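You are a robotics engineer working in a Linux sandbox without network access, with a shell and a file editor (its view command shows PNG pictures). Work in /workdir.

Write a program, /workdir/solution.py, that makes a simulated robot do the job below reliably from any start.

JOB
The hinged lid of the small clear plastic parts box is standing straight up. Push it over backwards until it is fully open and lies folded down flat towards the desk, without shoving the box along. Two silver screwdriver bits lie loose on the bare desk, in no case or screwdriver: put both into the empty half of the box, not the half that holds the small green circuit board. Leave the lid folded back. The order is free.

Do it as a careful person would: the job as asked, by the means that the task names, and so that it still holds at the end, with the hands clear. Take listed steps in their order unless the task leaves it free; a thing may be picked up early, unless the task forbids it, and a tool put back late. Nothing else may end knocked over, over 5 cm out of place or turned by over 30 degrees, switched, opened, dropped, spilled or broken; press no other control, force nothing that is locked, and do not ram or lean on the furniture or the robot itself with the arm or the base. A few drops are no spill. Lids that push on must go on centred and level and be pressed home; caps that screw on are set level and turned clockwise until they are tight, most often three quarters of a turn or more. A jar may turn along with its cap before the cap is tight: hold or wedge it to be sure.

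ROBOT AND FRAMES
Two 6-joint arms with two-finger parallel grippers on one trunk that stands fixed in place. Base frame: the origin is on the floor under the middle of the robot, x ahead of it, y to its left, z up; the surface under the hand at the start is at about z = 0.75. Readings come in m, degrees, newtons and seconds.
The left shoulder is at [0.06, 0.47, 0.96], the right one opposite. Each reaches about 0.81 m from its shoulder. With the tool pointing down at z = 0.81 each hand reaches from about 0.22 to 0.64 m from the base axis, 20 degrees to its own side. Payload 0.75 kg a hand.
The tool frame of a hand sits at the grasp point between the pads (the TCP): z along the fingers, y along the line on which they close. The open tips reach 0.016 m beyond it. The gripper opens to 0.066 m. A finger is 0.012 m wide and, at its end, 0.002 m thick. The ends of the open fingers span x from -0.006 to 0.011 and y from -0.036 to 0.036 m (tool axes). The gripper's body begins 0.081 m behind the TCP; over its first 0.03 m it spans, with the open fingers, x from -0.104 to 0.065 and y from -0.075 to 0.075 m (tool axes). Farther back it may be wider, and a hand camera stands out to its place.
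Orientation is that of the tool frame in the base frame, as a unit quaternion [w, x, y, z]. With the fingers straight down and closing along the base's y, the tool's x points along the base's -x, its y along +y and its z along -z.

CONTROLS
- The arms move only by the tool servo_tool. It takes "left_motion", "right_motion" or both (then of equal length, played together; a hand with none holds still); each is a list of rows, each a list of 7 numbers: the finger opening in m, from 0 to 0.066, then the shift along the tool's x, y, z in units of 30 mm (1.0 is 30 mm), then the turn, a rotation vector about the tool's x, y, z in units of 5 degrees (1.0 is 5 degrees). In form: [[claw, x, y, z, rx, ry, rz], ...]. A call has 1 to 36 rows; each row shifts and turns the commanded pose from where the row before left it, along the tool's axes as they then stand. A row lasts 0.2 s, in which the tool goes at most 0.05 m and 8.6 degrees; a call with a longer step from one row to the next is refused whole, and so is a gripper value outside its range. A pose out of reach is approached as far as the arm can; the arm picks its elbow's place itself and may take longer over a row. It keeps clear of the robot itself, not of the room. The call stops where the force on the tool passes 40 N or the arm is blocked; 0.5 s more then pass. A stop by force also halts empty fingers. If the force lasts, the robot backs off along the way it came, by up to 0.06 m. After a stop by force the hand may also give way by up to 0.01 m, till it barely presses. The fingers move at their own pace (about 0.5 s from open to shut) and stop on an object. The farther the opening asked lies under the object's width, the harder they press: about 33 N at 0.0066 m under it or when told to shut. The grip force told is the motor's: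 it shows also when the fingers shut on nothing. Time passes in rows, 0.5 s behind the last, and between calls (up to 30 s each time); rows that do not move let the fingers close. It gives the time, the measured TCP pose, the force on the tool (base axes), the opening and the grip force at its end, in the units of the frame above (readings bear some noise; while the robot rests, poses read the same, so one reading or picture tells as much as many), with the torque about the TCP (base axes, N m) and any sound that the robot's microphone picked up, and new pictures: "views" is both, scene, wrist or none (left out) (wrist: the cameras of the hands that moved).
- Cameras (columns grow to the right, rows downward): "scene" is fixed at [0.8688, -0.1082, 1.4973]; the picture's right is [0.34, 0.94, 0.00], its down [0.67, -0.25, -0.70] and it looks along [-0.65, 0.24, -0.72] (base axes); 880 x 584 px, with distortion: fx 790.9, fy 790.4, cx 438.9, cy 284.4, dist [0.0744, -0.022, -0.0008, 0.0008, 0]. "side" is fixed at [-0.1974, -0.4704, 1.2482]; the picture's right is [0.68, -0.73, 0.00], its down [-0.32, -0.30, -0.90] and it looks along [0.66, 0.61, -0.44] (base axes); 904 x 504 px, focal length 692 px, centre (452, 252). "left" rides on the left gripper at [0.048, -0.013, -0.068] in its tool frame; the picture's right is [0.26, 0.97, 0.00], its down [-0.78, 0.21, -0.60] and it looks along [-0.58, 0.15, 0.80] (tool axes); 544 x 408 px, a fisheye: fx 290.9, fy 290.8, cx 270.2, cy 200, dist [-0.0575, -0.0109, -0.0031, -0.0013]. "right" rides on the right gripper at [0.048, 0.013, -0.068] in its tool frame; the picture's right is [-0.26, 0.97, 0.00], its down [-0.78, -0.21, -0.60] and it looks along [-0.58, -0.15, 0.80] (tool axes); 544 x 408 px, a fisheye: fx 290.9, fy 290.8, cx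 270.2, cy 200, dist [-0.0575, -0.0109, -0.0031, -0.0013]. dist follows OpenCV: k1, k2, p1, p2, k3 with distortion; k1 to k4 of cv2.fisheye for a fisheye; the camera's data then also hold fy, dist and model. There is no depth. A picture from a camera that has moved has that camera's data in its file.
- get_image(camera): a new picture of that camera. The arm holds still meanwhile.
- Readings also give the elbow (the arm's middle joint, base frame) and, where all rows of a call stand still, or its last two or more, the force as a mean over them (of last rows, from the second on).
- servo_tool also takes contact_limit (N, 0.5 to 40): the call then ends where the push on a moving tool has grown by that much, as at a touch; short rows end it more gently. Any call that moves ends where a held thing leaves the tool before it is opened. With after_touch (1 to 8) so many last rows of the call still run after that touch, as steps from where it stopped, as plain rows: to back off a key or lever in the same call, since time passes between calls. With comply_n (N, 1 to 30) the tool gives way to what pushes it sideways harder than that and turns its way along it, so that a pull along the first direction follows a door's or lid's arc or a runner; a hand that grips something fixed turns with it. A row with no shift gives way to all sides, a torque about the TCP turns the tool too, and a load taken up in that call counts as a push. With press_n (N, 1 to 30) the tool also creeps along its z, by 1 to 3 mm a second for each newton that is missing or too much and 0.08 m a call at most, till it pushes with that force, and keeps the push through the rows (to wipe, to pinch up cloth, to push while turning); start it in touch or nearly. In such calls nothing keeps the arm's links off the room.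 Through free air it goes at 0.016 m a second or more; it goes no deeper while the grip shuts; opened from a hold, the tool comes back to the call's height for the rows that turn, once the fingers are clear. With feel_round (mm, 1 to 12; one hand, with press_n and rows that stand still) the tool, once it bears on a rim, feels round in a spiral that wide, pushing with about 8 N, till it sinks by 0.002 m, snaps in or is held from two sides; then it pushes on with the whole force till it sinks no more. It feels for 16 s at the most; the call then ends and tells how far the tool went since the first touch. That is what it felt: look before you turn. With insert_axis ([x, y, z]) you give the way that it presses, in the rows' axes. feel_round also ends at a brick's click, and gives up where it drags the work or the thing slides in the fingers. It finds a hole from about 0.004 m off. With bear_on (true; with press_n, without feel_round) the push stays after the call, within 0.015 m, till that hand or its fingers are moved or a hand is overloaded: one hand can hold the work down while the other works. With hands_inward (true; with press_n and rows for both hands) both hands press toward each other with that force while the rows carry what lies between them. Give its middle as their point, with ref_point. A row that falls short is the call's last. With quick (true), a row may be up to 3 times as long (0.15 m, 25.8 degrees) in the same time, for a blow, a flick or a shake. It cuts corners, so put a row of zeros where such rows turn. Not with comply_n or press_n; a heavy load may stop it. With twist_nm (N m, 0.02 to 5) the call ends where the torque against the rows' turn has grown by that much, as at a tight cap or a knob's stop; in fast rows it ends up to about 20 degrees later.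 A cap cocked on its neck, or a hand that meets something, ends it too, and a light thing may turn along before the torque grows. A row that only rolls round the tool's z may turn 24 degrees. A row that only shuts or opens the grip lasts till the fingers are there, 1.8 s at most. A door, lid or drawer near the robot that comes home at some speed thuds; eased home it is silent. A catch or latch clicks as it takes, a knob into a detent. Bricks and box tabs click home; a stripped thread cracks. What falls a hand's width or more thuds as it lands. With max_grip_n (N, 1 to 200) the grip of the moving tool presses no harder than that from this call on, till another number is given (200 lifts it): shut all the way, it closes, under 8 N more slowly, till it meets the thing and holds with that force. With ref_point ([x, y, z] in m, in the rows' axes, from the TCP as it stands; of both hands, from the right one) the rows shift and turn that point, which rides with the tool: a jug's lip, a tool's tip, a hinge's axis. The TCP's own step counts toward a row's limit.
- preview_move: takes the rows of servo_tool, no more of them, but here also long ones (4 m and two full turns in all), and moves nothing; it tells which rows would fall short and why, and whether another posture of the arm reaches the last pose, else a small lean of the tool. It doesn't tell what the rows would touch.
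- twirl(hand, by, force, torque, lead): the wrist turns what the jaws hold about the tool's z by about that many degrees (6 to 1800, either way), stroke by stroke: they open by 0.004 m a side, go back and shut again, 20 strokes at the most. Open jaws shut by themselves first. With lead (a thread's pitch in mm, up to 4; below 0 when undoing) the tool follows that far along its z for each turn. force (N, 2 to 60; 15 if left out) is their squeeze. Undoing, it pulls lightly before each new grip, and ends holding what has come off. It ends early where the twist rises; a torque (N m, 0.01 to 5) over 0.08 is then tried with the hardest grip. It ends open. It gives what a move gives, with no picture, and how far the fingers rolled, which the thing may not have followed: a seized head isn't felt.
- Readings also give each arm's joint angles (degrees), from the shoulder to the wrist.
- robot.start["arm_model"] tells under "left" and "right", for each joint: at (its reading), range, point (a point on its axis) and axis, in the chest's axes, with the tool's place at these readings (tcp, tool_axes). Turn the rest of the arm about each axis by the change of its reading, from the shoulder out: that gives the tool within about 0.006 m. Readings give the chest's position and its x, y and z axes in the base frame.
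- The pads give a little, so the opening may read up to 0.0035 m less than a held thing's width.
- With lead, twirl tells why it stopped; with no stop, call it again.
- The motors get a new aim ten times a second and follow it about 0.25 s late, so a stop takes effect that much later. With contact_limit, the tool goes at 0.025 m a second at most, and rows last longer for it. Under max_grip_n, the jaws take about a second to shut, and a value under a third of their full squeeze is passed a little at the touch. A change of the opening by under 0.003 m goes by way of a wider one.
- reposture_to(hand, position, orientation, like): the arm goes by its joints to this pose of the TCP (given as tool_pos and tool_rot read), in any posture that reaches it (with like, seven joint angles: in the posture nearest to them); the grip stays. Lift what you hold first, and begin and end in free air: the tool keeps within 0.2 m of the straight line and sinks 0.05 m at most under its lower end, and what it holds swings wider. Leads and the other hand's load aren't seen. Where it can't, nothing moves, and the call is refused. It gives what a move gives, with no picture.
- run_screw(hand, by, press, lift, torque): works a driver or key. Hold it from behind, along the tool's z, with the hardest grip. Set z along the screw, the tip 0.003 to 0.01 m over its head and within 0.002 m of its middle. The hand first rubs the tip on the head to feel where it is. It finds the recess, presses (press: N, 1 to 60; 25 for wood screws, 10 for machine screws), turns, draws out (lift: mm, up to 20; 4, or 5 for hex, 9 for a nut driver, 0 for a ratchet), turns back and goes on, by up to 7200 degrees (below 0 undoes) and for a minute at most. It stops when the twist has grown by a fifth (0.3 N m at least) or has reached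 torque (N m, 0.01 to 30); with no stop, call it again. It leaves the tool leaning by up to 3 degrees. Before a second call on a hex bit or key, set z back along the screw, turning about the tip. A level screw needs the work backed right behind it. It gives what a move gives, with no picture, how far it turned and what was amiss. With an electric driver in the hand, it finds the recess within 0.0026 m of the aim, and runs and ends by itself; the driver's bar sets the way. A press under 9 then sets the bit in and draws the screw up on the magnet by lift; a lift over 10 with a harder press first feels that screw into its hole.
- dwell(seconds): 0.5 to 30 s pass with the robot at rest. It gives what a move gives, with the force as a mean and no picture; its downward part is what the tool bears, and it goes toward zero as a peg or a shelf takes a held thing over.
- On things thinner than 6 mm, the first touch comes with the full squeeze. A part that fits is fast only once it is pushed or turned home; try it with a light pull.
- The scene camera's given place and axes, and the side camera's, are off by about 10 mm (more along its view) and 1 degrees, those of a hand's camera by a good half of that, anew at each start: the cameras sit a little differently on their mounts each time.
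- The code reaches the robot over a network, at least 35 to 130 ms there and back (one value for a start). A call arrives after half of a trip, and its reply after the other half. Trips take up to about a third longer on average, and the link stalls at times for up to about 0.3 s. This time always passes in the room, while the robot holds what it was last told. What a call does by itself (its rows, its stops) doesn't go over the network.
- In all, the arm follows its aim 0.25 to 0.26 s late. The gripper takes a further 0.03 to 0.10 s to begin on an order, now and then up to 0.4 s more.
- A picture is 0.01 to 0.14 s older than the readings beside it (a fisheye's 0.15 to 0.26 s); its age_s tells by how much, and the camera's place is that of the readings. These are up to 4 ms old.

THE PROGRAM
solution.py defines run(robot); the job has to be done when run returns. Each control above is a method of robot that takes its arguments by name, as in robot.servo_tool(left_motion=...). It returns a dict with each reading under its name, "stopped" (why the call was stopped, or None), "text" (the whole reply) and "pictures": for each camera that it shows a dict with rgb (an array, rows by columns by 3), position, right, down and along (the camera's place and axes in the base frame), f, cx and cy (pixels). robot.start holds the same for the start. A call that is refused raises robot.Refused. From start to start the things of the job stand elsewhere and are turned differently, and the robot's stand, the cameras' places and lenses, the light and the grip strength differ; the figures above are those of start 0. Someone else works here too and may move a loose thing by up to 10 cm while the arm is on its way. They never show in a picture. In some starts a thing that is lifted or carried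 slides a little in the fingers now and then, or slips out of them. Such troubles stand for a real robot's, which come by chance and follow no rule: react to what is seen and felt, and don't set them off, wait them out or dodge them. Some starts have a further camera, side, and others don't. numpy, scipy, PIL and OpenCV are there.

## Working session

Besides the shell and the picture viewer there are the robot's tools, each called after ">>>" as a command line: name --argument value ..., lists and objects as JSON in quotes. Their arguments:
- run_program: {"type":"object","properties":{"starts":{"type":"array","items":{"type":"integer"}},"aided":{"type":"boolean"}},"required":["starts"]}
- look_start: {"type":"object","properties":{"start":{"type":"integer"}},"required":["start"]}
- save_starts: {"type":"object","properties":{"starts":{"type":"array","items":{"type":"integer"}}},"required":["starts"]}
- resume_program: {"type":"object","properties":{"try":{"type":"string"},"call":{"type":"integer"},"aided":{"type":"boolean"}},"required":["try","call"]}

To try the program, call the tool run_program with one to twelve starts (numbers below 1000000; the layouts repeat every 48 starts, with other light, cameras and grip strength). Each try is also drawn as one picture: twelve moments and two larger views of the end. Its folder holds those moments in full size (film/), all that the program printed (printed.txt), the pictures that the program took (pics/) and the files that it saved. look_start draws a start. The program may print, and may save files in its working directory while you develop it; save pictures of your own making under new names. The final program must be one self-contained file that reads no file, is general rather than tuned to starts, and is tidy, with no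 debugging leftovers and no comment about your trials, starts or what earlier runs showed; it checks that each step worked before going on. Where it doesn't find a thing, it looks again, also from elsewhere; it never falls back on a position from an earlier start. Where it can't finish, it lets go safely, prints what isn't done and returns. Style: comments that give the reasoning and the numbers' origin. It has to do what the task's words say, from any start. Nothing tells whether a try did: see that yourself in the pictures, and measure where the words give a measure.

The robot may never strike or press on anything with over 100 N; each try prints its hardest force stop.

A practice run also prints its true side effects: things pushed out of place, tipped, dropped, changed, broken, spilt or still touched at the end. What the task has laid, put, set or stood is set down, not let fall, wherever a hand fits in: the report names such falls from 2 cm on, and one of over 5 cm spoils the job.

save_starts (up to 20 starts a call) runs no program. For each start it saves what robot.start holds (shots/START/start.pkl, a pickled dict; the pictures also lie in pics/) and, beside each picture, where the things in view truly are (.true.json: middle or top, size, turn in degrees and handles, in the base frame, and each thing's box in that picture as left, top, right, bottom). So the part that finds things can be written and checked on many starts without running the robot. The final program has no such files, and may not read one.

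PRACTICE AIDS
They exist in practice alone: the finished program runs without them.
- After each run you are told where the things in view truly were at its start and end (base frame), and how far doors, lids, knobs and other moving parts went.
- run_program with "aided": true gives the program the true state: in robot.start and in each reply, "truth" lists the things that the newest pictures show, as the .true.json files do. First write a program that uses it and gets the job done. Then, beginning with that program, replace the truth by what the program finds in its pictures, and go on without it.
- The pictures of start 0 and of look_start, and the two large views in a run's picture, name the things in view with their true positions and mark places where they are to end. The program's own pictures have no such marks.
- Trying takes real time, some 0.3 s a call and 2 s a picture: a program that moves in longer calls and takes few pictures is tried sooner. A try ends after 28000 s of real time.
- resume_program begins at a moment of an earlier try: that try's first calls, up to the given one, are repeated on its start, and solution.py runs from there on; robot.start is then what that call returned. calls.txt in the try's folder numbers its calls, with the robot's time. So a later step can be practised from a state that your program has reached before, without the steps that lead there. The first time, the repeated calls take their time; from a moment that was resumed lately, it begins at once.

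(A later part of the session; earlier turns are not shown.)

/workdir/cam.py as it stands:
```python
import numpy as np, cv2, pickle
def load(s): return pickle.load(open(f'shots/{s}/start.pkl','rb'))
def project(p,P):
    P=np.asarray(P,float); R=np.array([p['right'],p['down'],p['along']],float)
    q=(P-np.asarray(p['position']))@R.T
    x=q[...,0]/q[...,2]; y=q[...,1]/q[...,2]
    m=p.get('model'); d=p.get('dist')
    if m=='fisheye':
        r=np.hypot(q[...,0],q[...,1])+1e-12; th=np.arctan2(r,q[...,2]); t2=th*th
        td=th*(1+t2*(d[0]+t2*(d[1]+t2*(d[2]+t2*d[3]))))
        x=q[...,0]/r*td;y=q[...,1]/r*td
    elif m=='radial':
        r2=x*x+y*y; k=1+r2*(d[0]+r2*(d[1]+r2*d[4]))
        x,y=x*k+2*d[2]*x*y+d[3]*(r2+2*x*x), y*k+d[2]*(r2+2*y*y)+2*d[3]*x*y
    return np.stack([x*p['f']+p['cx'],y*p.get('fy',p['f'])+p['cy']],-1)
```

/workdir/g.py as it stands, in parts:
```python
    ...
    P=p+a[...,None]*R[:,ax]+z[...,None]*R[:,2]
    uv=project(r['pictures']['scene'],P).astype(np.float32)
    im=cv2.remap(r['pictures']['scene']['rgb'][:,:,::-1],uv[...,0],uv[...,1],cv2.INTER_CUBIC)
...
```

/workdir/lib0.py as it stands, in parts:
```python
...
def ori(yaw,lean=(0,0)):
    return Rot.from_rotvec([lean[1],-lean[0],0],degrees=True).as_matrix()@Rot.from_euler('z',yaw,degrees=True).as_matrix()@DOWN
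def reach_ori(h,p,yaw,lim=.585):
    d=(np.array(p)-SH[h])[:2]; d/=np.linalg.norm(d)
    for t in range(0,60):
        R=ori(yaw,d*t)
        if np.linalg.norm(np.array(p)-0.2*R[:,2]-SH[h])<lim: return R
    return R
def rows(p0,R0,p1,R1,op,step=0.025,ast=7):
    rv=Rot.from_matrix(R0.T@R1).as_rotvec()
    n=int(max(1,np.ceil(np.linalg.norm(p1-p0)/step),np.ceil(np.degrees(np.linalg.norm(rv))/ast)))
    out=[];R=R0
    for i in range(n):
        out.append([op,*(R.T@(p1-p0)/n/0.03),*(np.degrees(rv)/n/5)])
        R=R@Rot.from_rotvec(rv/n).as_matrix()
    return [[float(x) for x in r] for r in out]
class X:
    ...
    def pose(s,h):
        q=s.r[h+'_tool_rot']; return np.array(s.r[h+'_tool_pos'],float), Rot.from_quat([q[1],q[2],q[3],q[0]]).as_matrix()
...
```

View /workdir/tmp/a.png

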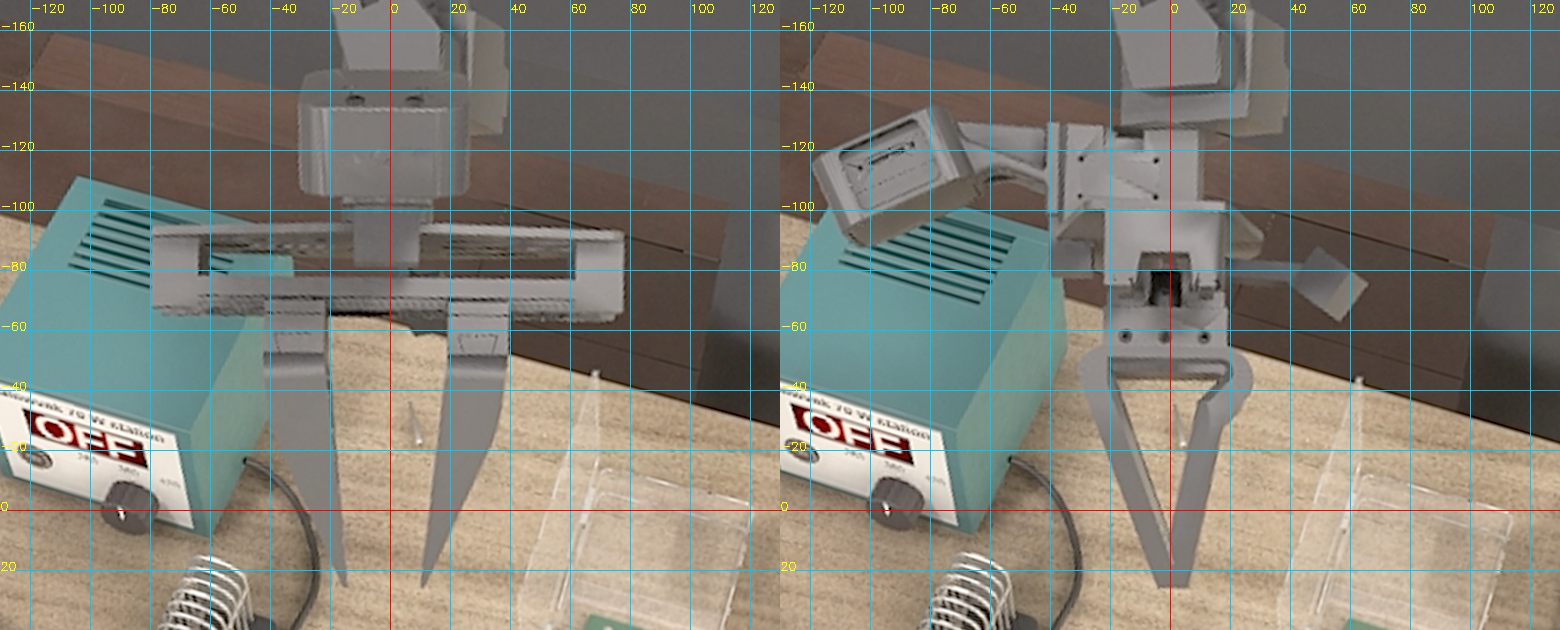

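```bash
cd /workdir
cat > solution.py <<'E'
import sys; sys.path.insert(0,'/workdir')
from lib0 import *
def run(robot):
    x=X(robot); rng=np.random.default_rng(1)
    cmd={h:x.pose(h) for h in ('left','right')}
    log=[]
    def go(h,p,R,step):
        rw=rows(*cmd[h],p,R,.03,step)
        while rw:
            x.r=robot.servo_tool(**{h+'_motion':rw[:36]}); rw=rw[36:]
        cmd[h]=(p,R)
        log.append((h,p,R,x.pose(h),x.r[h+'_joint angles'],x.r[h+'_force'],x.r[h+'_torque'],x.r['stopped'],step,x.r['time_s']))
    for h,s in (('right',-1),('left',1)):
        for k in range(5):
            p=np.array([rng.uniform(.3,.52),s*rng.uniform(.0,.2),.92]); yaw=rng.uniform(-90,90)-s*45
            go(h,p,reach_ori(h,p,yaw),.03)
            for i in range(8):
                p=p+rng.normal(size=3)*[.012,.012,.008]*(1 if i%2 else .3)
                go(h,p,reach_ori(h,p,yaw),.01)
            go(h,p,reach_ori(h,p,yaw),.01)
        p=np.array([.35,s*.25,1.0]);go(h,p,ori(0),.03)
    pickle.dump((robot.start['arm_model'],log),open('log.pkl','wb'))
E
```

```text
(no output)
```

>>> run_program --starts '[5,6,7]'

```text
start 5: the program ran to its end; ended at 114 s after 102 calls; force stops 1, the hardest at 40 N; side effects: none; picture: runs/006_start5/film.png
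truly, at the start (base frame, m): clear parts box lid middle [0.419, -0.082, 0.811], turned to 94.8 degrees (shut 0.0, open 170.0); 1.8 mm flat bit middle [0.349, -0.177, 0.752], turned -60.0 degrees; clear parts box top [0.388, -0.042, 0.752], turned -178.0 degrees; 1.8 mm cross bit middle [0.556, 0.254, 0.752], turned 174.0 degrees; soldering station middle [0.385, -0.3, 0.796], turned 90.0 degrees; rear right second propeller blade middle [0.313, 0.214, 0.8], turned to -0.0 degrees (shut 0.0, open 360.0); tool roll pocket flap middle [0.377, 0.091, 0.758], turned to -0.0 degrees (shut 150.0, open 0.0); soldering station power button middle [0.445, -0.331, 0.783], slid to -0.0 (shut 0.0, open 0.002); temperature dial middle [0.453, -0.28, 0.775], turned to -0.0 degrees (shut -60.0, open 60.0); pry tool middle [0.411, 0.162, 0.771], turned -90.0 degrees; front right second propeller blade middle [0.446, 0.232, 0.821], turned to -0.0 degrees (shut 0.0, open 360.0); rear right first propeller blade middle [0.339, 0.248, 0.8], turned to 0.0 degrees (shut 0.0, open 360.0); rear right motor middle [0.312, 0.247, 0.794], turned to 0.0 degrees (shut 0.0, open 360.0); small bit case middle [0.458, 0.12, 0.757], turned -61.0 degrees; battery door middle [0.341, 0.207, 0.76], turned to -0.0 degrees (shut 75.0, open 0.0); clear parts box middle [0.418, -0.041, 0.761], turned -178.0 degrees
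truly, at the end (base frame, m): clear parts box lid middle [0.419, -0.082, 0.811], turned to 94.8 degrees (shut 0.0, open 170.0); 1.8 mm flat bit middle [0.349, -0.177, 0.752], turned -60.0 degrees; clear parts box top [0.388, -0.042, 0.752], turned -178.0 degrees; 1.8 mm cross bit middle [0.556, 0.254, 0.752], turned 174.0 degrees; rear right first propeller blade middle [0.339, 0.248, 0.8], turned to 0.0 degrees (shut 0.0, open 360.0); front right second propeller blade middle [0.446, 0.232, 0.821], turned to -0.0 degrees (shut 0.0, open 360.0); front right motor middle [0.438, 0.262, 0.815], turned to 0.0 degrees (shut 0.0, open 360.0); soldering station middle [0.385, -0.3, 0.796], turned 90.0 degrees; rear right second propeller blade middle [0.313, 0.214, 0.8], turned to -0.0 degrees (shut 0.0, open 360.0); rear right motor middle [0.312, 0.247, 0.794], turned to 0.0 degrees (shut 0.0, open 360.0); front right first propeller blade middle [0.463, 0.27, 0.821], turned to -0.0 degrees (shut 0.0, open 360.0); front right drone arm middle [0.432, 0.276, 0.801], turned to 0.0 degrees (shut 0.0, open 100.0); rear right drone arm middle [0.323, 0.269, 0.785], turned to 0.0 degrees (shut 0.0, open 100.0); soldering station power button middle [0.445, -0.331, 0.783], slid to -0.0 (shut 0.0, open 0.002); camera drone middle [0.387, 0.345, 0.789], turned -87.0 degrees; temperature dial middle [0.453, -0.28, 0.775], turned to -0.0 degrees (shut -60.0, open 60.0)
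truly, parts that move: clear parts box lid turns from 0 (shut) to 170 (open) degrees: 94.8 at the start, 94.8 to 94.8 on the way, 94.8 at the end; rear right second propeller blade turns from 0 (shut) to 360 (open) degrees: -0 at the start, -0 to -0 on the way, -0 at the end; tool roll pocket flap turns from 150 (shut) to 0 (open) degrees: -0 at the start, -0 to -0 on the way, -0 at the end; soldering station power button slides from 0 (shut) to 2 (open) mm: -0 at the start, -0 to -0 on the way, -0 at the end; temperature dial turns from -60 (shut) to 60 (open) degrees: -0 at the start, -0 to -0 on the way, -0 at the end; front right second propeller blade turns from 0 (shut) to 360 (open) degrees: -0 at the start, -0 to -0 on the way, -0 at the end; rear right first propeller blade turns from 0 (shut) to 360 (open) degrees: 0 at the start, 0 to 0 on the way, 0 at the end; rear right motor turns from 0 (shut) to 360 (open) degrees: 0 at the start, 0 to 0 on the way, 0 at the end

start 6: the program ran to its end; ended at 109 s after 102 calls; force stops 0; side effects: none; picture: runs/006_start6/film.png
truly, at the start (base frame, m): clear parts box lid middle [0.403, 0.024, 0.811], turned to 94.8 degrees (shut 0.0, open 170.0); 1.8 mm flat bit middle [0.349, -0.127, 0.752], turned -60.0 degrees; clear parts box top [0.454, 0.027, 0.752], turned 57.0 degrees; 1.8 mm cross bit middle [0.556, 0.304, 0.752], turned 174.0 degrees; rear right second propeller blade middle [0.313, 0.264, 0.8], turned to -0.0 degrees (shut 0.0, open 360.0); rear right first propeller blade middle [0.339, 0.298, 0.8], turned to 0.0 degrees (shut 0.0, open 360.0); rear right motor middle [0.312, 0.297, 0.794], turned to 0.0 degrees (shut 0.0, open 360.0); front right second propeller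 blade middle [0.446, 0.282, 0.821], turned to -0.0 degrees (shut 0.0, open 360.0); tool roll pocket flap middle [0.377, 0.141, 0.758], turned to -0.0 degrees (shut 150.0, open 0.0); pry tool middle [0.411, 0.212, 0.771], turned -90.0 degrees; soldering station middle [0.385, -0.25, 0.796], turned 90.0 degrees; battery door middle [0.341, 0.257, 0.76], turned to -0.0 degrees (shut 75.0, open 0.0); front right motor middle [0.438, 0.312, 0.815], turned to 0.0 degrees (shut 0.0, open 360.0); rear right drone arm middle [0.323, 0.319, 0.785], turned to 0.0 degrees (shut 0.0, open 100.0); drone top cover middle [0.411, 0.263, 0.766], turned 97.0 degrees; front right first propeller blade middle [0.463, 0.32, 0.821], turned to -0.0 degrees (shut 0.0, open 360.0)
truly, at the end (base frame, m): clear parts box lid middle [0.403, 0.024, 0.811], turned to 94.8 degrees (shut 0.0, open 170.0); 1.8 mm flat bit middle [0.349, -0.127, 0.752], turned -60.0 degrees; clear parts box top [0.454, 0.027, 0.752], turned 57.0 degrees; 1.8 mm cross bit middle [0.556, 0.304, 0.752], turned 174.0 degrees; rear right second propeller blade middle [0.313, 0.264, 0.8], turned to -0.0 degrees (shut 0.0, open 360.0); front right second propeller blade middle [0.446, 0.282, 0.821], turned to -0.0 degrees (shut 0.0, open 360.0); rear right first propeller blade middle [0.339, 0.298, 0.8], turned to 0.0 degrees (shut 0.0, open 360.0); soldering station middle [0.385, -0.25, 0.796], turned 90.0 degrees; front right motor middle [0.438, 0.312, 0.815], turned to 0.0 degrees (shut 0.0, open 360.0); rear right motor middle [0.312, 0.297, 0.794], turned to 0.0 degrees (shut 0.0, open 360.0); front right first propeller blade middle [0.463, 0.32, 0.821], turned to -0.0 degrees (shut 0.0, open 360.0); rear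 right drone arm middle [0.323, 0.319, 0.785], turned to 0.0 degrees (shut 0.0, open 100.0); front right drone arm middle [0.432, 0.326, 0.801], turned to 0.0 degrees (shut 0.0, open 100.0); pry tool middle [0.411, 0.212, 0.771], turned -90.0 degrees; battery door middle [0.341, 0.257, 0.76], turned to -0.0 degrees (shut 75.0, open 0.0); soldering station power button middle [0.445, -0.281, 0.783], slid to -0.0 (shut 0.0, open 0.002)
truly, parts that move: clear parts box lid turns from 0 (shut) to 170 (open) degrees: 94.8 at the start, 94.8 to 94.8 on the way, 94.8 at the end; rear right second propeller blade turns from 0 (shut) to 360 (open) degrees: -0 at the start, -0 to -0 on the way, -0 at the end; rear right first propeller blade turns from 0 (shut) to 360 (open) degrees: 0 at the start, 0 to 0 on the way, 0 at the end; rear right motor turns from 0 (shut) to 360 (open) degrees: 0 at the start, 0 to 0 on the way, 0 at the end; front right second propeller blade turns from 0 (shut) to 360 (open) degrees: -0 at the start, -0 to -0 on the way, -0 at the end; tool roll pocket flap turns from 150 (shut) to 0 (open) degrees: -0 at the start, -0 to -0 on the way, -0 at the end; battery door turns from 75 (shut) to 0 (open) degrees: -0 at the start, -0 to -0 on the way, -0 at the end; front right motor turns from 0 (shut) to 360 (open) degrees: 0 at the start, 0 to 0 on the way, 0 at the end

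start 7: the program ran to its end; ended at 115 s after 102 calls; force stops 0; side effects: none; picture: runs/006_start7/film.png
truly, at the start (base frame, m): clear parts box lid middle [0.31, -0.054, 0.811], turned to 94.0 degrees (shut 0.0, open 170.0); 1.8 mm flat bit middle [0.299, -0.177, 0.752], turned -60.0 degrees; clear parts box top [0.334, -0.099, 0.752], turned -7.0 degrees; 1.8 mm cross bit middle [0.506, 0.254, 0.752], turned 174.0 degrees; clear parts box middle [0.304, -0.095, 0.761], turned -7.0 degrees; spare motor board middle [0.274, -0.09, 0.755], turned 83.0 degrees; soldering station middle [0.335, -0.3, 0.796], turned 90.0 degrees; temperature dial middle [0.403, -0.28, 0.775], turned to -0.0 degrees (shut -60.0, open 60.0); rear right second propeller blade middle [0.263, 0.214, 0.8], turned to -0.0 degrees (shut 0.0, open 360.0); soldering station power button middle [0.395, -0.331, 0.783], slid to -0.0 (shut 0.0, open 0.002); rear right first propeller blade middle [0.289, 0.248, 0.8], turned to 0.0 degrees (shut 0.0, open 360.0); rear right motor middle [0.262, 0.247, 0.794], turned to 0.0 degrees (shut 0.0, open 360.0); front right second propeller blade middle [0.396, 0.232, 0.821], turned to -0.0 degrees (shut 0.0, open 360.0); soldering iron middle [0.528, -0.223, 0.787], turned -90.0 degrees; soldering iron stand middle [0.521, -0.222, 0.777], turned -90.0 degrees; tool roll pocket flap middle [0.327, 0.091, 0.758], turned to -0.0 degrees (shut 150.0, open 0.0)
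truly, at the end (base frame, m): clear parts box lid middle [0.31, -0.054, 0.811], turned to 94.0 degrees (shut 0.0, open 170.0); 1.8 mm flat bit middle [0.299, -0.177, 0.752], turned -60.0 degrees; clear parts box top [0.334, -0.099, 0.752], turned -7.0 degrees; 1.8 mm cross bit middle [0.506, 0.254, 0.752], turned 174.0 degrees; front right second propeller blade middle [0.396, 0.232, 0.821], turned to -0.0 degrees (shut 0.0, open 360.0); front right motor middle [0.388, 0.262, 0.815], turned to 0.0 degrees (shut 0.0, open 360.0); front right first propeller blade middle [0.413, 0.27, 0.821], turned to -0.0 degrees (shut 0.0, open 360.0); front right drone arm middle [0.382, 0.276, 0.801], turned to 0.0 degrees (shut 0.0, open 100.0); rear right first propeller blade middle [0.289, 0.248, 0.8], turned to 0.0 degrees (shut 0.0, open 360.0); soldering station middle [0.335, -0.3, 0.796], turned 90.0 degrees; rear right second propeller blade middle [0.263, 0.214, 0.8], turned to -0.0 degrees (shut 0.0, open 360.0); rear right motor middle [0.262, 0.247, 0.794], turned to 0.0 degrees (shut 0.0, open 360.0); rear right drone arm middle [0.273, 0.269, 0.785], turned to 0.0 degrees (shut 0.0, open 100.0); temperature dial middle [0.403, -0.28, 0.775], turned to -0.0 degrees (shut -60.0, open 60.0); camera drone middle [0.337, 0.345, 0.789], turned -87.0 degrees; drone top cover middle [0.36, 0.213, 0.766], turned 97.0 degrees
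truly, parts that move: clear parts box lid turns from 0 (shut) to 170 (open) degrees: 94 at the start, 94 to 94 on the way, 94 at the end; temperature dial turns from -60 (shut) to 60 (open) degrees: -0 at the start, -0 to -0 on the way, -0 at the end; rear right second propeller blade turns from 0 (shut) to 360 (open) degrees: -0 at the start, -0 to -0 on the way, -0 at the end; soldering station power button slides from 0 (shut) to 2 (open) mm: -0 at the start, -0 to -0 on the way, -0 at the end; rear right first propeller blade turns from 0 (shut) to 360 (open) degrees: 0 at the start, 0 to 0 on the way, 0 at the end; rear right motor turns from 0 (shut) to 360 (open) degrees: 0 at the start, 0 to 0 on the way, 0 at the end; front right second propeller blade turns from 0 (shut) to 360 (open) degrees: -0 at the start, -0 to -0 on the way, -0 at the end; tool roll pocket flap turns from 150 (shut) to 0 (open) degrees: -0 at the start, -0 to -0 on the way, -0 at the end
```

```bash
cd /workdir; cat > fr.py <<'E'
import pickle,numpy as np,sys
from scipy.spatial.transform import Rotation as Rot
import matplotlib
E
cat > fr.py <<'E'
import pickle,numpy as np,sys
from scipy.spatial.transform import Rotation as Rot
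np.set_printoptions(suppress=True,linewidth=200)
K=[0,1,3,4,5,6]
def fk(m,q):
    R=np.eye(3);t=np.zeros(3);ax=[];pt=[]
    for j,a in zip(K,q):
        w=np.array(m['axis'][j]);w=w/np.linalg.norm(w);p=np.array(m['point'][j])
        ax.append(R@w);pt.append(R@p+t)
        Q=Rot.from_rotvec(w*np.radians(a-m['at'][j])).as_matrix()
        t=R@(p-Q@p)+t;R=R@Q
    tcp=R@np.array(m['tcp'])+t
    J=np.array([np.r_[np.cross(w,tcp-p),w] for w,p in zip(ax,pt)]).T
    return tcp+[0,0,.96],R@np.array(m['tool_axes']).T,J
if __name__=='__main__':
  am,log=pickle.load(open(sys.argv[1],'rb'))
  prev={}
  for h,p,R,(pm,Rm),q,F,Tq,st,step,t in log[int(sys.argv[2]):int(sys.argv[3])]:
    q=np.array(q)[K]
    pf,Rf,J=fk(am[h],q)
    e=np.degrees(np.linalg.solve(J,np.r_[p-pm,Rot.from_matrix(R@Rm.T).as_rotvec()]))
    tau=J.T@np.r_[F,Tq]
    print(h[0],'fkerr',((pf-pm)*1e3).round(0),'perr',((pm-p)*1e3).round(0),'dq',(q-prev.get(h,q)).round(1),'e',e.round(2),'tau',tau.round(1)[:3],'q',q.round(0)[1:3],st[:30] if st else '')
    prev[h]=q
E
python3 fr.py runs/006_start5/log.pkl 0 51
```

```text
r fkerr [0. 0. 0.] perr [-1. -5.  1.] dq [0. 0. 0. 0. 0. 0.] e [ 0.46  0.64 -0.77 -0.09 -0.11  0.78] tau [-0.6  1.7  5.9] q [21. 88.] 
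r fkerr [ 0. -0.  0.] perr [ 1. -3. -0.] dq [ 0.7  0.1 -0.1  0.  -0.1  0.8] e [ 0.41  0.11 -0.23 -0.1  -0.12  0.6 ] tau [-0.7  0.1  2.2] q [21. 88.] 
r fkerr [-0.  0.  0.] perr [ 1. -3. -3.] dq [1.3 0.  0.  0.  0.1 1.4] e [ 0.39 -0.07 -0.5  -0.1   0.33  0.48] tau [-0.   2.1  4.6] q [21. 88.] 
r fkerr [ 0. -0. -0.] perr [-0. -2. -2.] dq [ 0.1  0.1 -0.5 -0.1  0.4  0.2] e [ 0.11 -0.06 -0.31  0.07  0.12  0.15] tau [-0.3  2.2  5.8] q [21. 87.] 
r fkerr [-0. -0. -0.] perr [ 2. -0. -6.] dq [ 0.5  0.   1.7  0.  -0.8  0.5] e [ 0.19 -1.37  0.84  0.07 -0.62  0.22] tau [-0.7 -1.4 -5.6] q [21. 89.] 
r fkerr [ 0. -0.  0.] perr [-0. -1. -6.] dq [ 0.  -0.1  0.1  0.  -0.1  0. ] e [ 0.01 -0.98  0.3   0.06 -0.47  0.04] tau [-0.3  0.1 -1.6] q [21. 89.] 
r fkerr [-0.  0.  0.] perr [  1.  -1. -11.] dq [ 0.4 -0.8  2.2  0.  -0.9  0.3] e [ 0.19 -1.79  0.63  0.01 -0.47  0.23] tau [-1.  -0.6 -5.8] q [20. 91.] 
r fkerr [-0.  0. -0.] perr [ -1.  -3. -13.] dq [0.6 0.  0.  0.  0.1 0.6] e [ 0.13 -1.48 -0.29  0.07  0.06  0.16] tau [-0.6  3.2  2.3] q [20. 91.] 
r fkerr [-0.  0. -0.] perr [ 1. -0. -7.] dq [ 0.7 -6.7  9.4  0.  -2.9  0.8] e [ 0.09 -1.52  0.66  0.09 -0.53  0.1 ] tau [-0.5 -0.3 -5.6] q [ 14. 101.] 
r fkerr [ 0. -0.  0.] perr [ 0. -0. -7.] dq [ 0.  -0.1  0.1  0.   0.   0. ] e [ 0.03 -1.39  0.48  0.09 -0.49  0.05] tau [-0.3 -0.2 -5.3] q [ 14. 101.] 
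r fkerr [-0.  0.  0.] perr [ 45. -38.  -5.] dq [   7.7   25.1  -41.4   -2.2   15.5 -131.7] e [ 5.56 -0.83  0.52  2.24 -0.3  -3.72] tau [-14.9   5.8   9.2] q [39. 59.] 
r fkerr [0. 0. 0.] perr [ 50. -43.  -1.] dq [-0.1  1.  -1.9 -0.5  0.7 -0.6] e [ 6.14 -0.44  0.48  2.59 -0.55 -2.56] tau [-2.   3.4  8.1] q [40. 57.] 
r fkerr [ 0. -0. -0.] perr [ 65. -60.  -7.] dq [-0.1  4.3 -7.7 -0.4  4.2 -1.1] e [ 8.07 -0.5  -0.5   3.15 -0.05  0.23] tau [ 0.4 -3.  -6.5] q [44. 50.] stopped in row 3 (right hand):
r fkerr [-0. -0. -0.] perr [ 62. -59.  -6.] dq [ 0.   0.   0.6 -0.1 -0.4  0.1] e [ 7.8  -0.41 -0.51  3.17 -0.26 -0.06] tau [ 0.5 -3.8 -6.1] q [44. 50.] 
r fkerr [0. 0. 0.] perr [ 63. -60.   1.] dq [-0.2  0.   0.5  0.  -1.4  0. ] e [ 7.92  0.52 -0.89  3.19  0.04 -0.09] tau [ 0.1 -3.3 -3.9] q [44. 51.] 
r fkerr [-0.  0.  0.] perr [ 65. -61.  -3.] dq [ 0.   0.   1.1  0.  -0.7  0. ] e [ 8.13 -0.13 -0.41  3.21 -0.26  0.18] tau [ 0.6 -3.1 -4.7] q [44. 52.] 
r fkerr [-0.  0.  0.] perr [ 65. -61.  -3.] dq [0.1 0.  0.1 0.  0.  0.1] e [ 8.2  -0.01 -0.71  3.21 -0.07  0.23] tau [-0.4 -1.6 -1.7] q [44. 52.] 
r fkerr [ 0. -1.  0.] perr [ 65. -61.  -5.] dq [0.2 0.  0.  0.  0.  0.2] e [ 8.2   0.1  -1.33  3.21  0.43  0.2 ] tau [-0.6  0.7  1.3] q [44. 52.] 
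r fkerr [ 0. -0.  0.] perr [ 61. -59. -18.] dq [-0.5  0.   1.3  0.   0.  -0.4] e [ 7.79 -1.76 -0.39  3.34 -0.05 -0.42] tau [ 0.4 -1.6 -7.4] q [44. 53.] 
r fkerr [-0. -0. -0.] perr [ 61. -60. -18.] dq [0.  0.  0.2 0.  0.  0. ] e [ 7.85 -1.66 -0.66  3.24  0.09 -0.37] tau [ 0.8 -2.3 -7.5] q [44. 54.] 
r fkerr [-0.  0.  0.] perr [ 63. -59. -18.] dq [ 0.7 -4.5  7.   0.  -2.7 21.3] e [ 8.14 -1.76 -0.5   3.32  0.09 -0.1 ] tau [-0.4 -1.6 -7.4] q [40. 60.] 
r fkerr [-0.  0. -0.] perr [ 59. -59. -15.] dq [ 0.   0.   0.1  0.  -0.1  0.1] e [ 7.87 -1.   -1.25  3.3   0.17 -0.45] tau [ 0.8  1.6 -0.6] q [40. 61.] 
r fkerr [-0. -0. -0.] perr [ 62. -60. -18.] dq [0.  0.  0.2 0.  0.  0. ] e [ 8.21 -1.65 -0.73  3.33  0.09 -0.12] tau [-0.4 -2.1 -7.4] q [40. 61.] 
r fkerr [-0. -0.  0.] perr [ 62. -59. -18.] dq [ 0.1 -1.1  1.7  0.  -0.6  0.2] e [ 8.18 -1.86 -0.29  3.33 -0.16 -0.17] tau [-0.1 -1.5 -7.1] q [38. 62.] 
r fkerr [ 0. -1. -1.] perr [ 62. -58. -20.] dq [ 0.7 -0.4  0.1  0.   0.4  0.6] e [ 8.09 -1.75 -0.93  3.42  0.35 -0.13] tau [ 0.   2.2 -1. ] q [38. 63.] 
r fkerr [-0. -0. -0.] perr [ 65. -57. -18.] dq [ 0.5 -0.5  0.  -0.1  0.1  0.6] e [ 8.25 -1.97 -0.24  3.38  0.2  -0.08] tau [-0.3 -1.  -6.7] q [38. 63.] 
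r fkerr [ 0. -0.  0.] perr [ 61. -56. -15.] dq [ 0.1 -3.   3.4 -0.1 -0.2  0.3] e [ 7.95 -1.48 -0.58  3.47 -0.21 -0.65] tau [-0.1 -1.5 -7.1] q [34. 66.] 
r fkerr [ 0. -1. -0.] perr [ 60. -59. -14.] dq [0.  0.  0.1 0.  0.  0. ] e [ 8.09 -0.7  -1.76  3.48  0.19 -0.54] tau [-0.6  3.   2.7] q [34. 66.] 
r fkerr [ 0. -0. -1.] perr [ 65. -56. -18.] dq [ 1.2 -1.   3.1  0.  -1.9  1.9] e [ 8.47 -1.91 -0.34  3.56 -0.22 -0.85] tau [-1.7 -0.9 -6.7] q [34. 69.] 
r fkerr [-0.  0. -0.] perr [ 64. -56. -18.] dq [ 0.1 -0.1  0.1  0.  -0.1  0.1] e [ 8.43 -1.82 -0.51  3.56 -0.14 -0.9 ] tau [-1.3 -1.4 -6.6] q [33. 69.] 
r fkerr [-0.  0. -0.] perr [ 42. -56.  -4.] dq [-13.6 -15.1  24.1   0.3 -10.4 101.2] e [ 7.96 -0.66  0.13  3.26 -0.41 -0.23] tau [ 0.4 -0.4 -5.8] q [18. 93.] 
r fkerr [ 0. -0.  0.] perr [ 44. -58.  -5.] dq [ 0.3 -0.3  0.2 -0.1  0.   0.9] e [ 8.36 -0.76  0.03  3.25 -0.23 -0.4 ] tau [-0.2 -0.5 -6.1] q [18. 94.] 
r fkerr [ 0. -0. -0.] perr [ 45. -56.  -5.] dq [ 0.8 -1.   1.   0.   0.   0.8] e [ 8.29 -0.79  0.03  3.23 -0.09 -0.47] tau [ 0.1 -0.4 -5.8] q [17. 95.] 
r fkerr [-0. -0.  0.] perr [ 42. -59.  -5.] dq [ 0.1 -0.1  0.   0.   0.3  0. ] e [ 8.41 -0.19 -0.95  3.33  0.05 -0.39] tau [-0.4  3.2  3.7] q [17. 95.] 
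r fkerr [-0.  0. -0.] perr [ 41. -58. -10.] dq [ 0.1 -0.4 -0.1  0.   1.   0.1] e [ 8.17 -0.8  -0.98  3.31  0.19 -0.61] tau [-0.   3.6  2. ] q [16. 94.] 
r fkerr [-0.  0. -0.] perr [ 44. -56.  -5.] dq [ 0.6 -1.2  0.7  0.   0.   0.5] e [ 8.34 -0.69 -0.12  3.2  -0.4  -0.33] tau [ 0.  -0.7 -6.3] q [15. 95.] 
r fkerr [-0. -0. -0.] perr [ 45. -54.  -5.] dq [ 2.1 -1.   2.6  0.  -1.4  2.3] e [ 8.39 -0.77 -0.09  3.26 -0.55 -0.5 ] tau [-0.1 -0.2 -5.3] q [14. 98.] 
r fkerr [-0. -0.  0.] perr [ 41. -54.  -7.] dq [ 0.  -0.1  0.1  0.   0.   0.1] e [ 7.98 -0.4  -0.96  3.35  0.01 -0.85] tau [ 0.6  1.6 -0.7] q [14. 98.] 
r fkerr [ 0. -0. -0.] perr [ 41. -56.   5.] dq [-1.2  1.  -2.3  0.  -0.1 -1.3] e [ 8.06  1.38 -1.21  3.29 -0.07 -0.69] tau [-0.1  1.1  5.5] q [15. 96.] 
r fkerr [-0. -0. -0.] perr [ 41. -56.   5.] dq [ 0.   0.  -0.1  0.   0.   0. ] e [ 8.11  1.34 -1.13  3.21 -0.03 -0.71] tau [0.4 1.4 5.5] q [15. 96.] 
r fkerr [ 0. -0. -0.] perr [ 53. -81.   8.] dq [ -7.5  30.5 -49.5   0.2   2.  -16.4] e [ 8.09  0.76 -0.11  3.05 -0.41  0.07] tau [0.1 3.7 7.6] q [46. 46.] 
r fkerr [ 0. -0. -0.] perr [ 56. -81.   8.] dq [ 0.   0.3 -0.6  0.   0.1  0. ] e [ 8.25 -0.23  1.85  3.04 -1.36  0.3 ] tau [ 0.  -1.4 -0.2] q [46. 45.] 
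r fkerr [0. 0. 0.] perr [ 53. -82.   9.] dq [-0.4  0.   0.1  0.2 -1.8 -0.6] e [ 8.13  0.29  1.08  2.74 -1.39  0.39] tau [0.2 0.3 2.7] q [46. 46.] 
r fkerr [-0.  0. -0.] perr [ 57. -82.   9.] dq [ 0.   0.1  0.4  0.  -0.9  0. ] e [ 8.39 -0.13  1.81  2.73 -1.25  0.72] tau [-0.1 -4.  -4.2] q [46. 46.] 
r fkerr [ 0. -0.  0.] perr [ 57. -87.   8.] dq [ 0.5  1.4  0.6  0.2 -5.4  0.4] e [ 8.59  0.36  0.91  2.54 -1.43  1.01] tau [-0.5  2.   5.6] q [48. 46.] 
r fkerr [-0.  0.  0.] perr [ 59. -84.   1.] dq [ 0.8  0.1 -0.1 -0.1  0.8  0.8] e [ 8.51 -0.28  0.58  2.69 -0.25  0.85] tau [-0.1  0.4  1. ] q [48. 46.] 
r fkerr [ 0. -0.  0.] perr [ 55. -80. -11.] dq [0.  0.  0.  0.  6.  0.2] e [ 8.19 -1.12  0.14  2.88  0.11  0.31] tau [-0.3  1.  -1.1] q [48. 46.] 
r fkerr [-0. -0.  0.] perr [ 56. -81. -11.] dq [0.  0.  0.  0.  1.1 0. ] e [ 8.29 -1.31  0.51  2.83 -0.21  0.47] tau [0.1 1.9 0.3] q [48. 46.] 
r fkerr [0. 0. 0.] perr [ 52. -79. -14.] dq [-0.3  0.   0.3 -0.2 -0.5 -0.3] e [ 7.84 -1.72  0.73  3.12 -0.83 -0.04] tau [ 0.6 -3.3 -8.2] q [48. 47.] 
r fkerr [ 0. -0.  1.] perr [ 52. -79. -14.] dq [-0.1 -0.1  0.1  0.   0.  -0.1] e [ 7.9  -1.72  0.72  3.11 -0.8   0.02] tau [ 0.7 -2.1 -7. ] q [48. 47.] 
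r fkerr [-0. -0. -0.] perr [ 31. -49.   2.] dq [ -5.5 -45.8  52.5   0.1   8.1  -4.1] e [ 7.69 -0.51  0.85  2.74 -0.04 -0.39] tau [ 0.3 -0.4 -5.3] q [ 2. 99.] 
```

```bash
cd /workdir; cat > fr2.py <<'E'
from fr import *
def ik(m,q,p,R):
    q=q.copy()
    for i in range(20):
        pf,Rf,J=fk(m,q); q=q+np.degrees(np.linalg.solve(J,np.r_[p-pf,Rot.from_matrix(R@Rf.T).as_rotvec()]))
    return q
for f in ('006_start6','006_start7'):
  am,log=pickle.load(open(f'runs/{f}/log.pkl','rb'))
  for hh in ('right','left'):
    prev=None;D=[];E=[];Q=[]
    for h,p,R,(pm,Rm),q,F,Tq,st,step,t in log:
        if h!=hh: continue
        q=np.array(q)[K]; q=ik(am[h],q,pm,Rm); e=ik(am[h],q,p,R)-q
        if prev is not None: D.append(q-prev);E.append(e);Q.append(q)
        prev=q
    D=np.array(D);E=np.array(E);Q=np.array(Q)
    print(f,hh)
    for j in range(6):
        s=''
        for nm,m in (('+',D[:,j]>.4),('-',D[:,j]<-.4),('0',abs(D[:,j])<=.4)):
            if m.any(): s+=f'  {nm} n{m.sum()} {E[m,j].mean():.2f}±{E[m,j].std():.2f} [{E[m,j].min():.2f},{E[m,j].max():.2f}]'
        print('  ',j,s)
    if f.endswith('6') and hh=='right':
        for d,e,q in list(zip(D,E,Q))[:30]: print(d[[1,2,4]].round(1),e[[1,2,4]].round(2),q[[1,2,4]].round(0))
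E
python3 fr2.py
```

```text
006_start6 right
   0   + n15 0.10±0.12 [-0.07,0.33]  - n6 -0.24±0.09 [-0.35,-0.10]  0 n29 0.01±0.18 [-0.28,0.45]
   1   + n6 0.52±0.22 [0.21,0.74]  - n13 -1.67±0.36 [-2.30,-1.16]  0 n31 -0.77±0.86 [-2.21,0.67]
   2   + n18 0.55±0.35 [-0.45,0.92]  - n6 -0.06±0.56 [-0.71,1.02]  0 n26 0.32±0.49 [-0.55,1.38]
   3   - n1 0.10±0.00 [0.10,0.10]  0 n49 -0.03±0.19 [-0.34,0.29]
   4   + n9 0.08±0.32 [-0.34,0.70]  - n14 -0.46±0.13 [-0.62,-0.22]  0 n27 -0.27±0.30 [-1.09,0.32]
   5   + n16 0.39±0.21 [0.02,0.84]  - n5 -0.22±0.20 [-0.59,-0.03]  0 n29 0.08±0.33 [-0.49,0.75]
[ 0.1  0.2 -0.1] [ 0.32  0.88 -0.54] [21. 87. 72.]
[0.  0.1 0.1] [ 0.02  0.65 -0.16] [21. 87. 72.]
[ 0.1 -0.1  0.2] [ 0.04  0.31 -0.09] [21. 87. 72.]
[-0.1  2.2 -0.9] [-1.09  0.84 -0.62] [21. 89. 71.]
[ 0.   0.1 -0.1] [-0.73  0.35 -0.48] [21. 89. 71.]
[-0.9  2.2 -0.9] [-1.5   0.66 -0.44] [20. 91. 70.]
[-0.1  0.1  0.1] [-1.14 -0.36  0.14] [20. 91. 70.]
[-6.6  9.3 -3. ] [-1.35  0.81 -0.49] [ 14. 100.  67.]
[-0.   0.1  0. ] [-1.33  0.75 -0.53] [ 13. 101.  67.]
[ 24.5 -41.6  15.8] [ 0.61 -0.39 -0.09] [38. 59. 83.]
[ 2. -3.  1.] [ 0.22  0.13 -0.34] [40. 56. 84.]
[  5.2 -10.4   5.2] [ 0.21  0.05 -0.25] [45. 46. 89.]
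[ 0.3 -0.2 -0.4] [-0.13  1.09 -0.61] [46. 45. 89.]
[ 0.2  0.9 -1.5] [ 0.52  0.54 -0.23] [46. 46. 87.]
[ 0.1  1.1 -0.7] [ 0.02  0.7  -0.35] [46. 47. 86.]
[ 0.1 -0.1  0.1] [ 0.03  0.55 -0.34] [46. 47. 87.]
[-0.1  0.3 -0.1] [ 0.37 -0.55  0.32] [46. 48. 87.]
[-0.1  1.7 -0.2] [-1.56  0.4  -0.09] [46. 49. 86.]
[ 0.   0.2 -0. ] [-1.59  0.17 -0.07] [46. 49. 86.]
[-4.   6.8 -2.3] [-2.26  0.9  -0.6 ] [42. 56. 84.]
[-0.1  0.1 -0. ] [-1.67  0.43 -0.71] [42. 56. 84.]
[-0.1  0.1 -0.1] [-2.04  0.71 -0.52] [42. 56. 84.]
[-1.3  2.2 -0.9] [-2.12  0.86 -0.59] [40. 59. 83.]
[-0.2  0.   0.3] [-2.21  0.23  0.  ] [40. 59. 83.]
[-0.6  0.   0.2] [-2.3   0.78 -0.1 ] [39. 59. 83.]
[-3.   3.7 -0.6] [-1.93  0.62 -0.32] [36. 62. 83.]
[ 0.  -0.3  0.1] [-1.13 -0.31  0.05] [36. 62. 83.]
[-1.5  3.7 -2. ] [-1.83  0.52 -0.22] [35. 66. 81.]
[-0.1  0.2 -0.1] [-1.71  0.3  -0.13] [35. 66. 81.]
[-14.9  25.6 -11. ] [-1.52  0.71 -0.5 ] [20. 92. 70.]
006_start6 left
   0   + n14 0.23±0.06 [0.16,0.38]  - n7 -0.16±0.08 [-0.29,-0.07]  0 n29 0.06±0.18 [-0.26,0.36]
   1   + n8 0.24±0.32 [-0.29,0.65]  - n10 -1.79±0.28 [-2.16,-1.21]  0 n32 -0.80±0.89 [-2.06,0.93]
   2   + n20 0.72±0.31 [0.28,1.38]  - n13 0.09±0.53 [-0.78,0.89]  0 n17 0.40±0.80 [-0.59,1.93]
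   3   0 n50 -0.08±0.09 [-0.23,0.07]
   4   + n13 -0.23±0.28 [-0.71,0.18]  - n22 -0.48±0.34 [-1.12,-0.05]  0 n15 -0.23±0.43 [-1.09,0.57]
   5   + n10 0.21±0.09 [0.05,0.38]  - n10 -0.32±0.16 [-0.68,-0.14]  0 n30 -0.02±0.23 [-0.47,0.40]
006_start7 right
   0   + n16 0.14±0.12 [-0.05,0.41]  - n7 -0.25±0.12 [-0.41,0.02]  0 n27 -0.01±0.19 [-0.36,0.37]
   1   + n7 0.35±0.36 [-0.18,0.80]  - n13 -1.63±0.35 [-2.07,-0.77]  0 n30 -1.05±0.83 [-2.49,0.77]
   2   + n16 0.57±0.34 [-0.08,1.58]  - n6 -0.34±0.52 [-0.95,0.51]  0 n28 0.22±0.57 [-0.89,1.73]
   3   0 n50 -0.04±0.17 [-0.49,0.22]
   4   + n9 0.11±0.35 [-0.42,0.57]  - n13 -0.38±0.21 [-0.77,0.07]  0 n28 -0.03±0.39 [-1.03,0.56]
   5   + n17 0.36±0.17 [-0.15,0.56]  - n8 -0.07±0.28 [-0.42,0.36]  0 n25 0.14±0.24 [-0.30,0.51]
006_start7 left
   0   + n14 0.16±0.07 [0.05,0.27]  - n6 -0.17±0.11 [-0.37,-0.05]  0 n30 -0.01±0.15 [-0.28,0.22]
   1   + n10 0.28±0.30 [-0.29,0.69]  - n11 -1.91±0.38 [-2.58,-1.16]  0 n29 -0.99±0.85 [-2.36,0.50]
   2   + n22 0.93±0.34 [0.16,1.64]  - n13 -0.05±0.64 [-0.79,1.25]  0 n15 0.63±0.54 [-0.18,1.47]
   3   0 n50 -0.09±0.08 [-0.24,0.09]
   4   + n15 -0.10±0.38 [-0.83,0.39]  - n21 -0.67±0.33 [-1.20,0.32]  0 n14 -0.52±0.27 [-0.95,0.05]
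   5   + n11 0.21±0.19 [-0.18,0.44]  - n8 -0.26±0.18 [-0.51,0.07]  0 n31 0.06±0.19 [-0.43,0.41]
```

```bash
cd /workdir
cat > crops.py <<'E'
from cam import *
import json,sys
out=[]
for s in range(60):
  d=load(s);p=d['pictures']['scene']
  T={t['name']:t for t in json.load(open(f'shots/{s}/pics/000_scene.true.json'))['things']}
  for n in ('1.8 mm flat bit','1.8 mm cross bit'):
    if n in T and 'box' in T[n]:
        b=T[n]['box'];u,v=(b[0]+b[2])//2,(b[1]+b[3])//2
        im=cv2.copyMakeBorder(p['rgb'][:,:,::-1],30,30,30,30,0)[v+8:v+52,u+8:u+52]
        im=cv2.resize(im,None,fx=3,fy=3,interpolation=cv2.INTER_CUBIC)
    else: im=np.zeros((132,132,3),np.uint8)
    cv2.putText(im,str(s),(2,12),0,.4,(0,255,255)); out.append(im)
cv2.imwrite('tmp/a.png',np.vstack([np.hstack(out[i:i+12]) for i in range(0,120,12)]))
E
python3 crops.py
```

```text
(no output)
```

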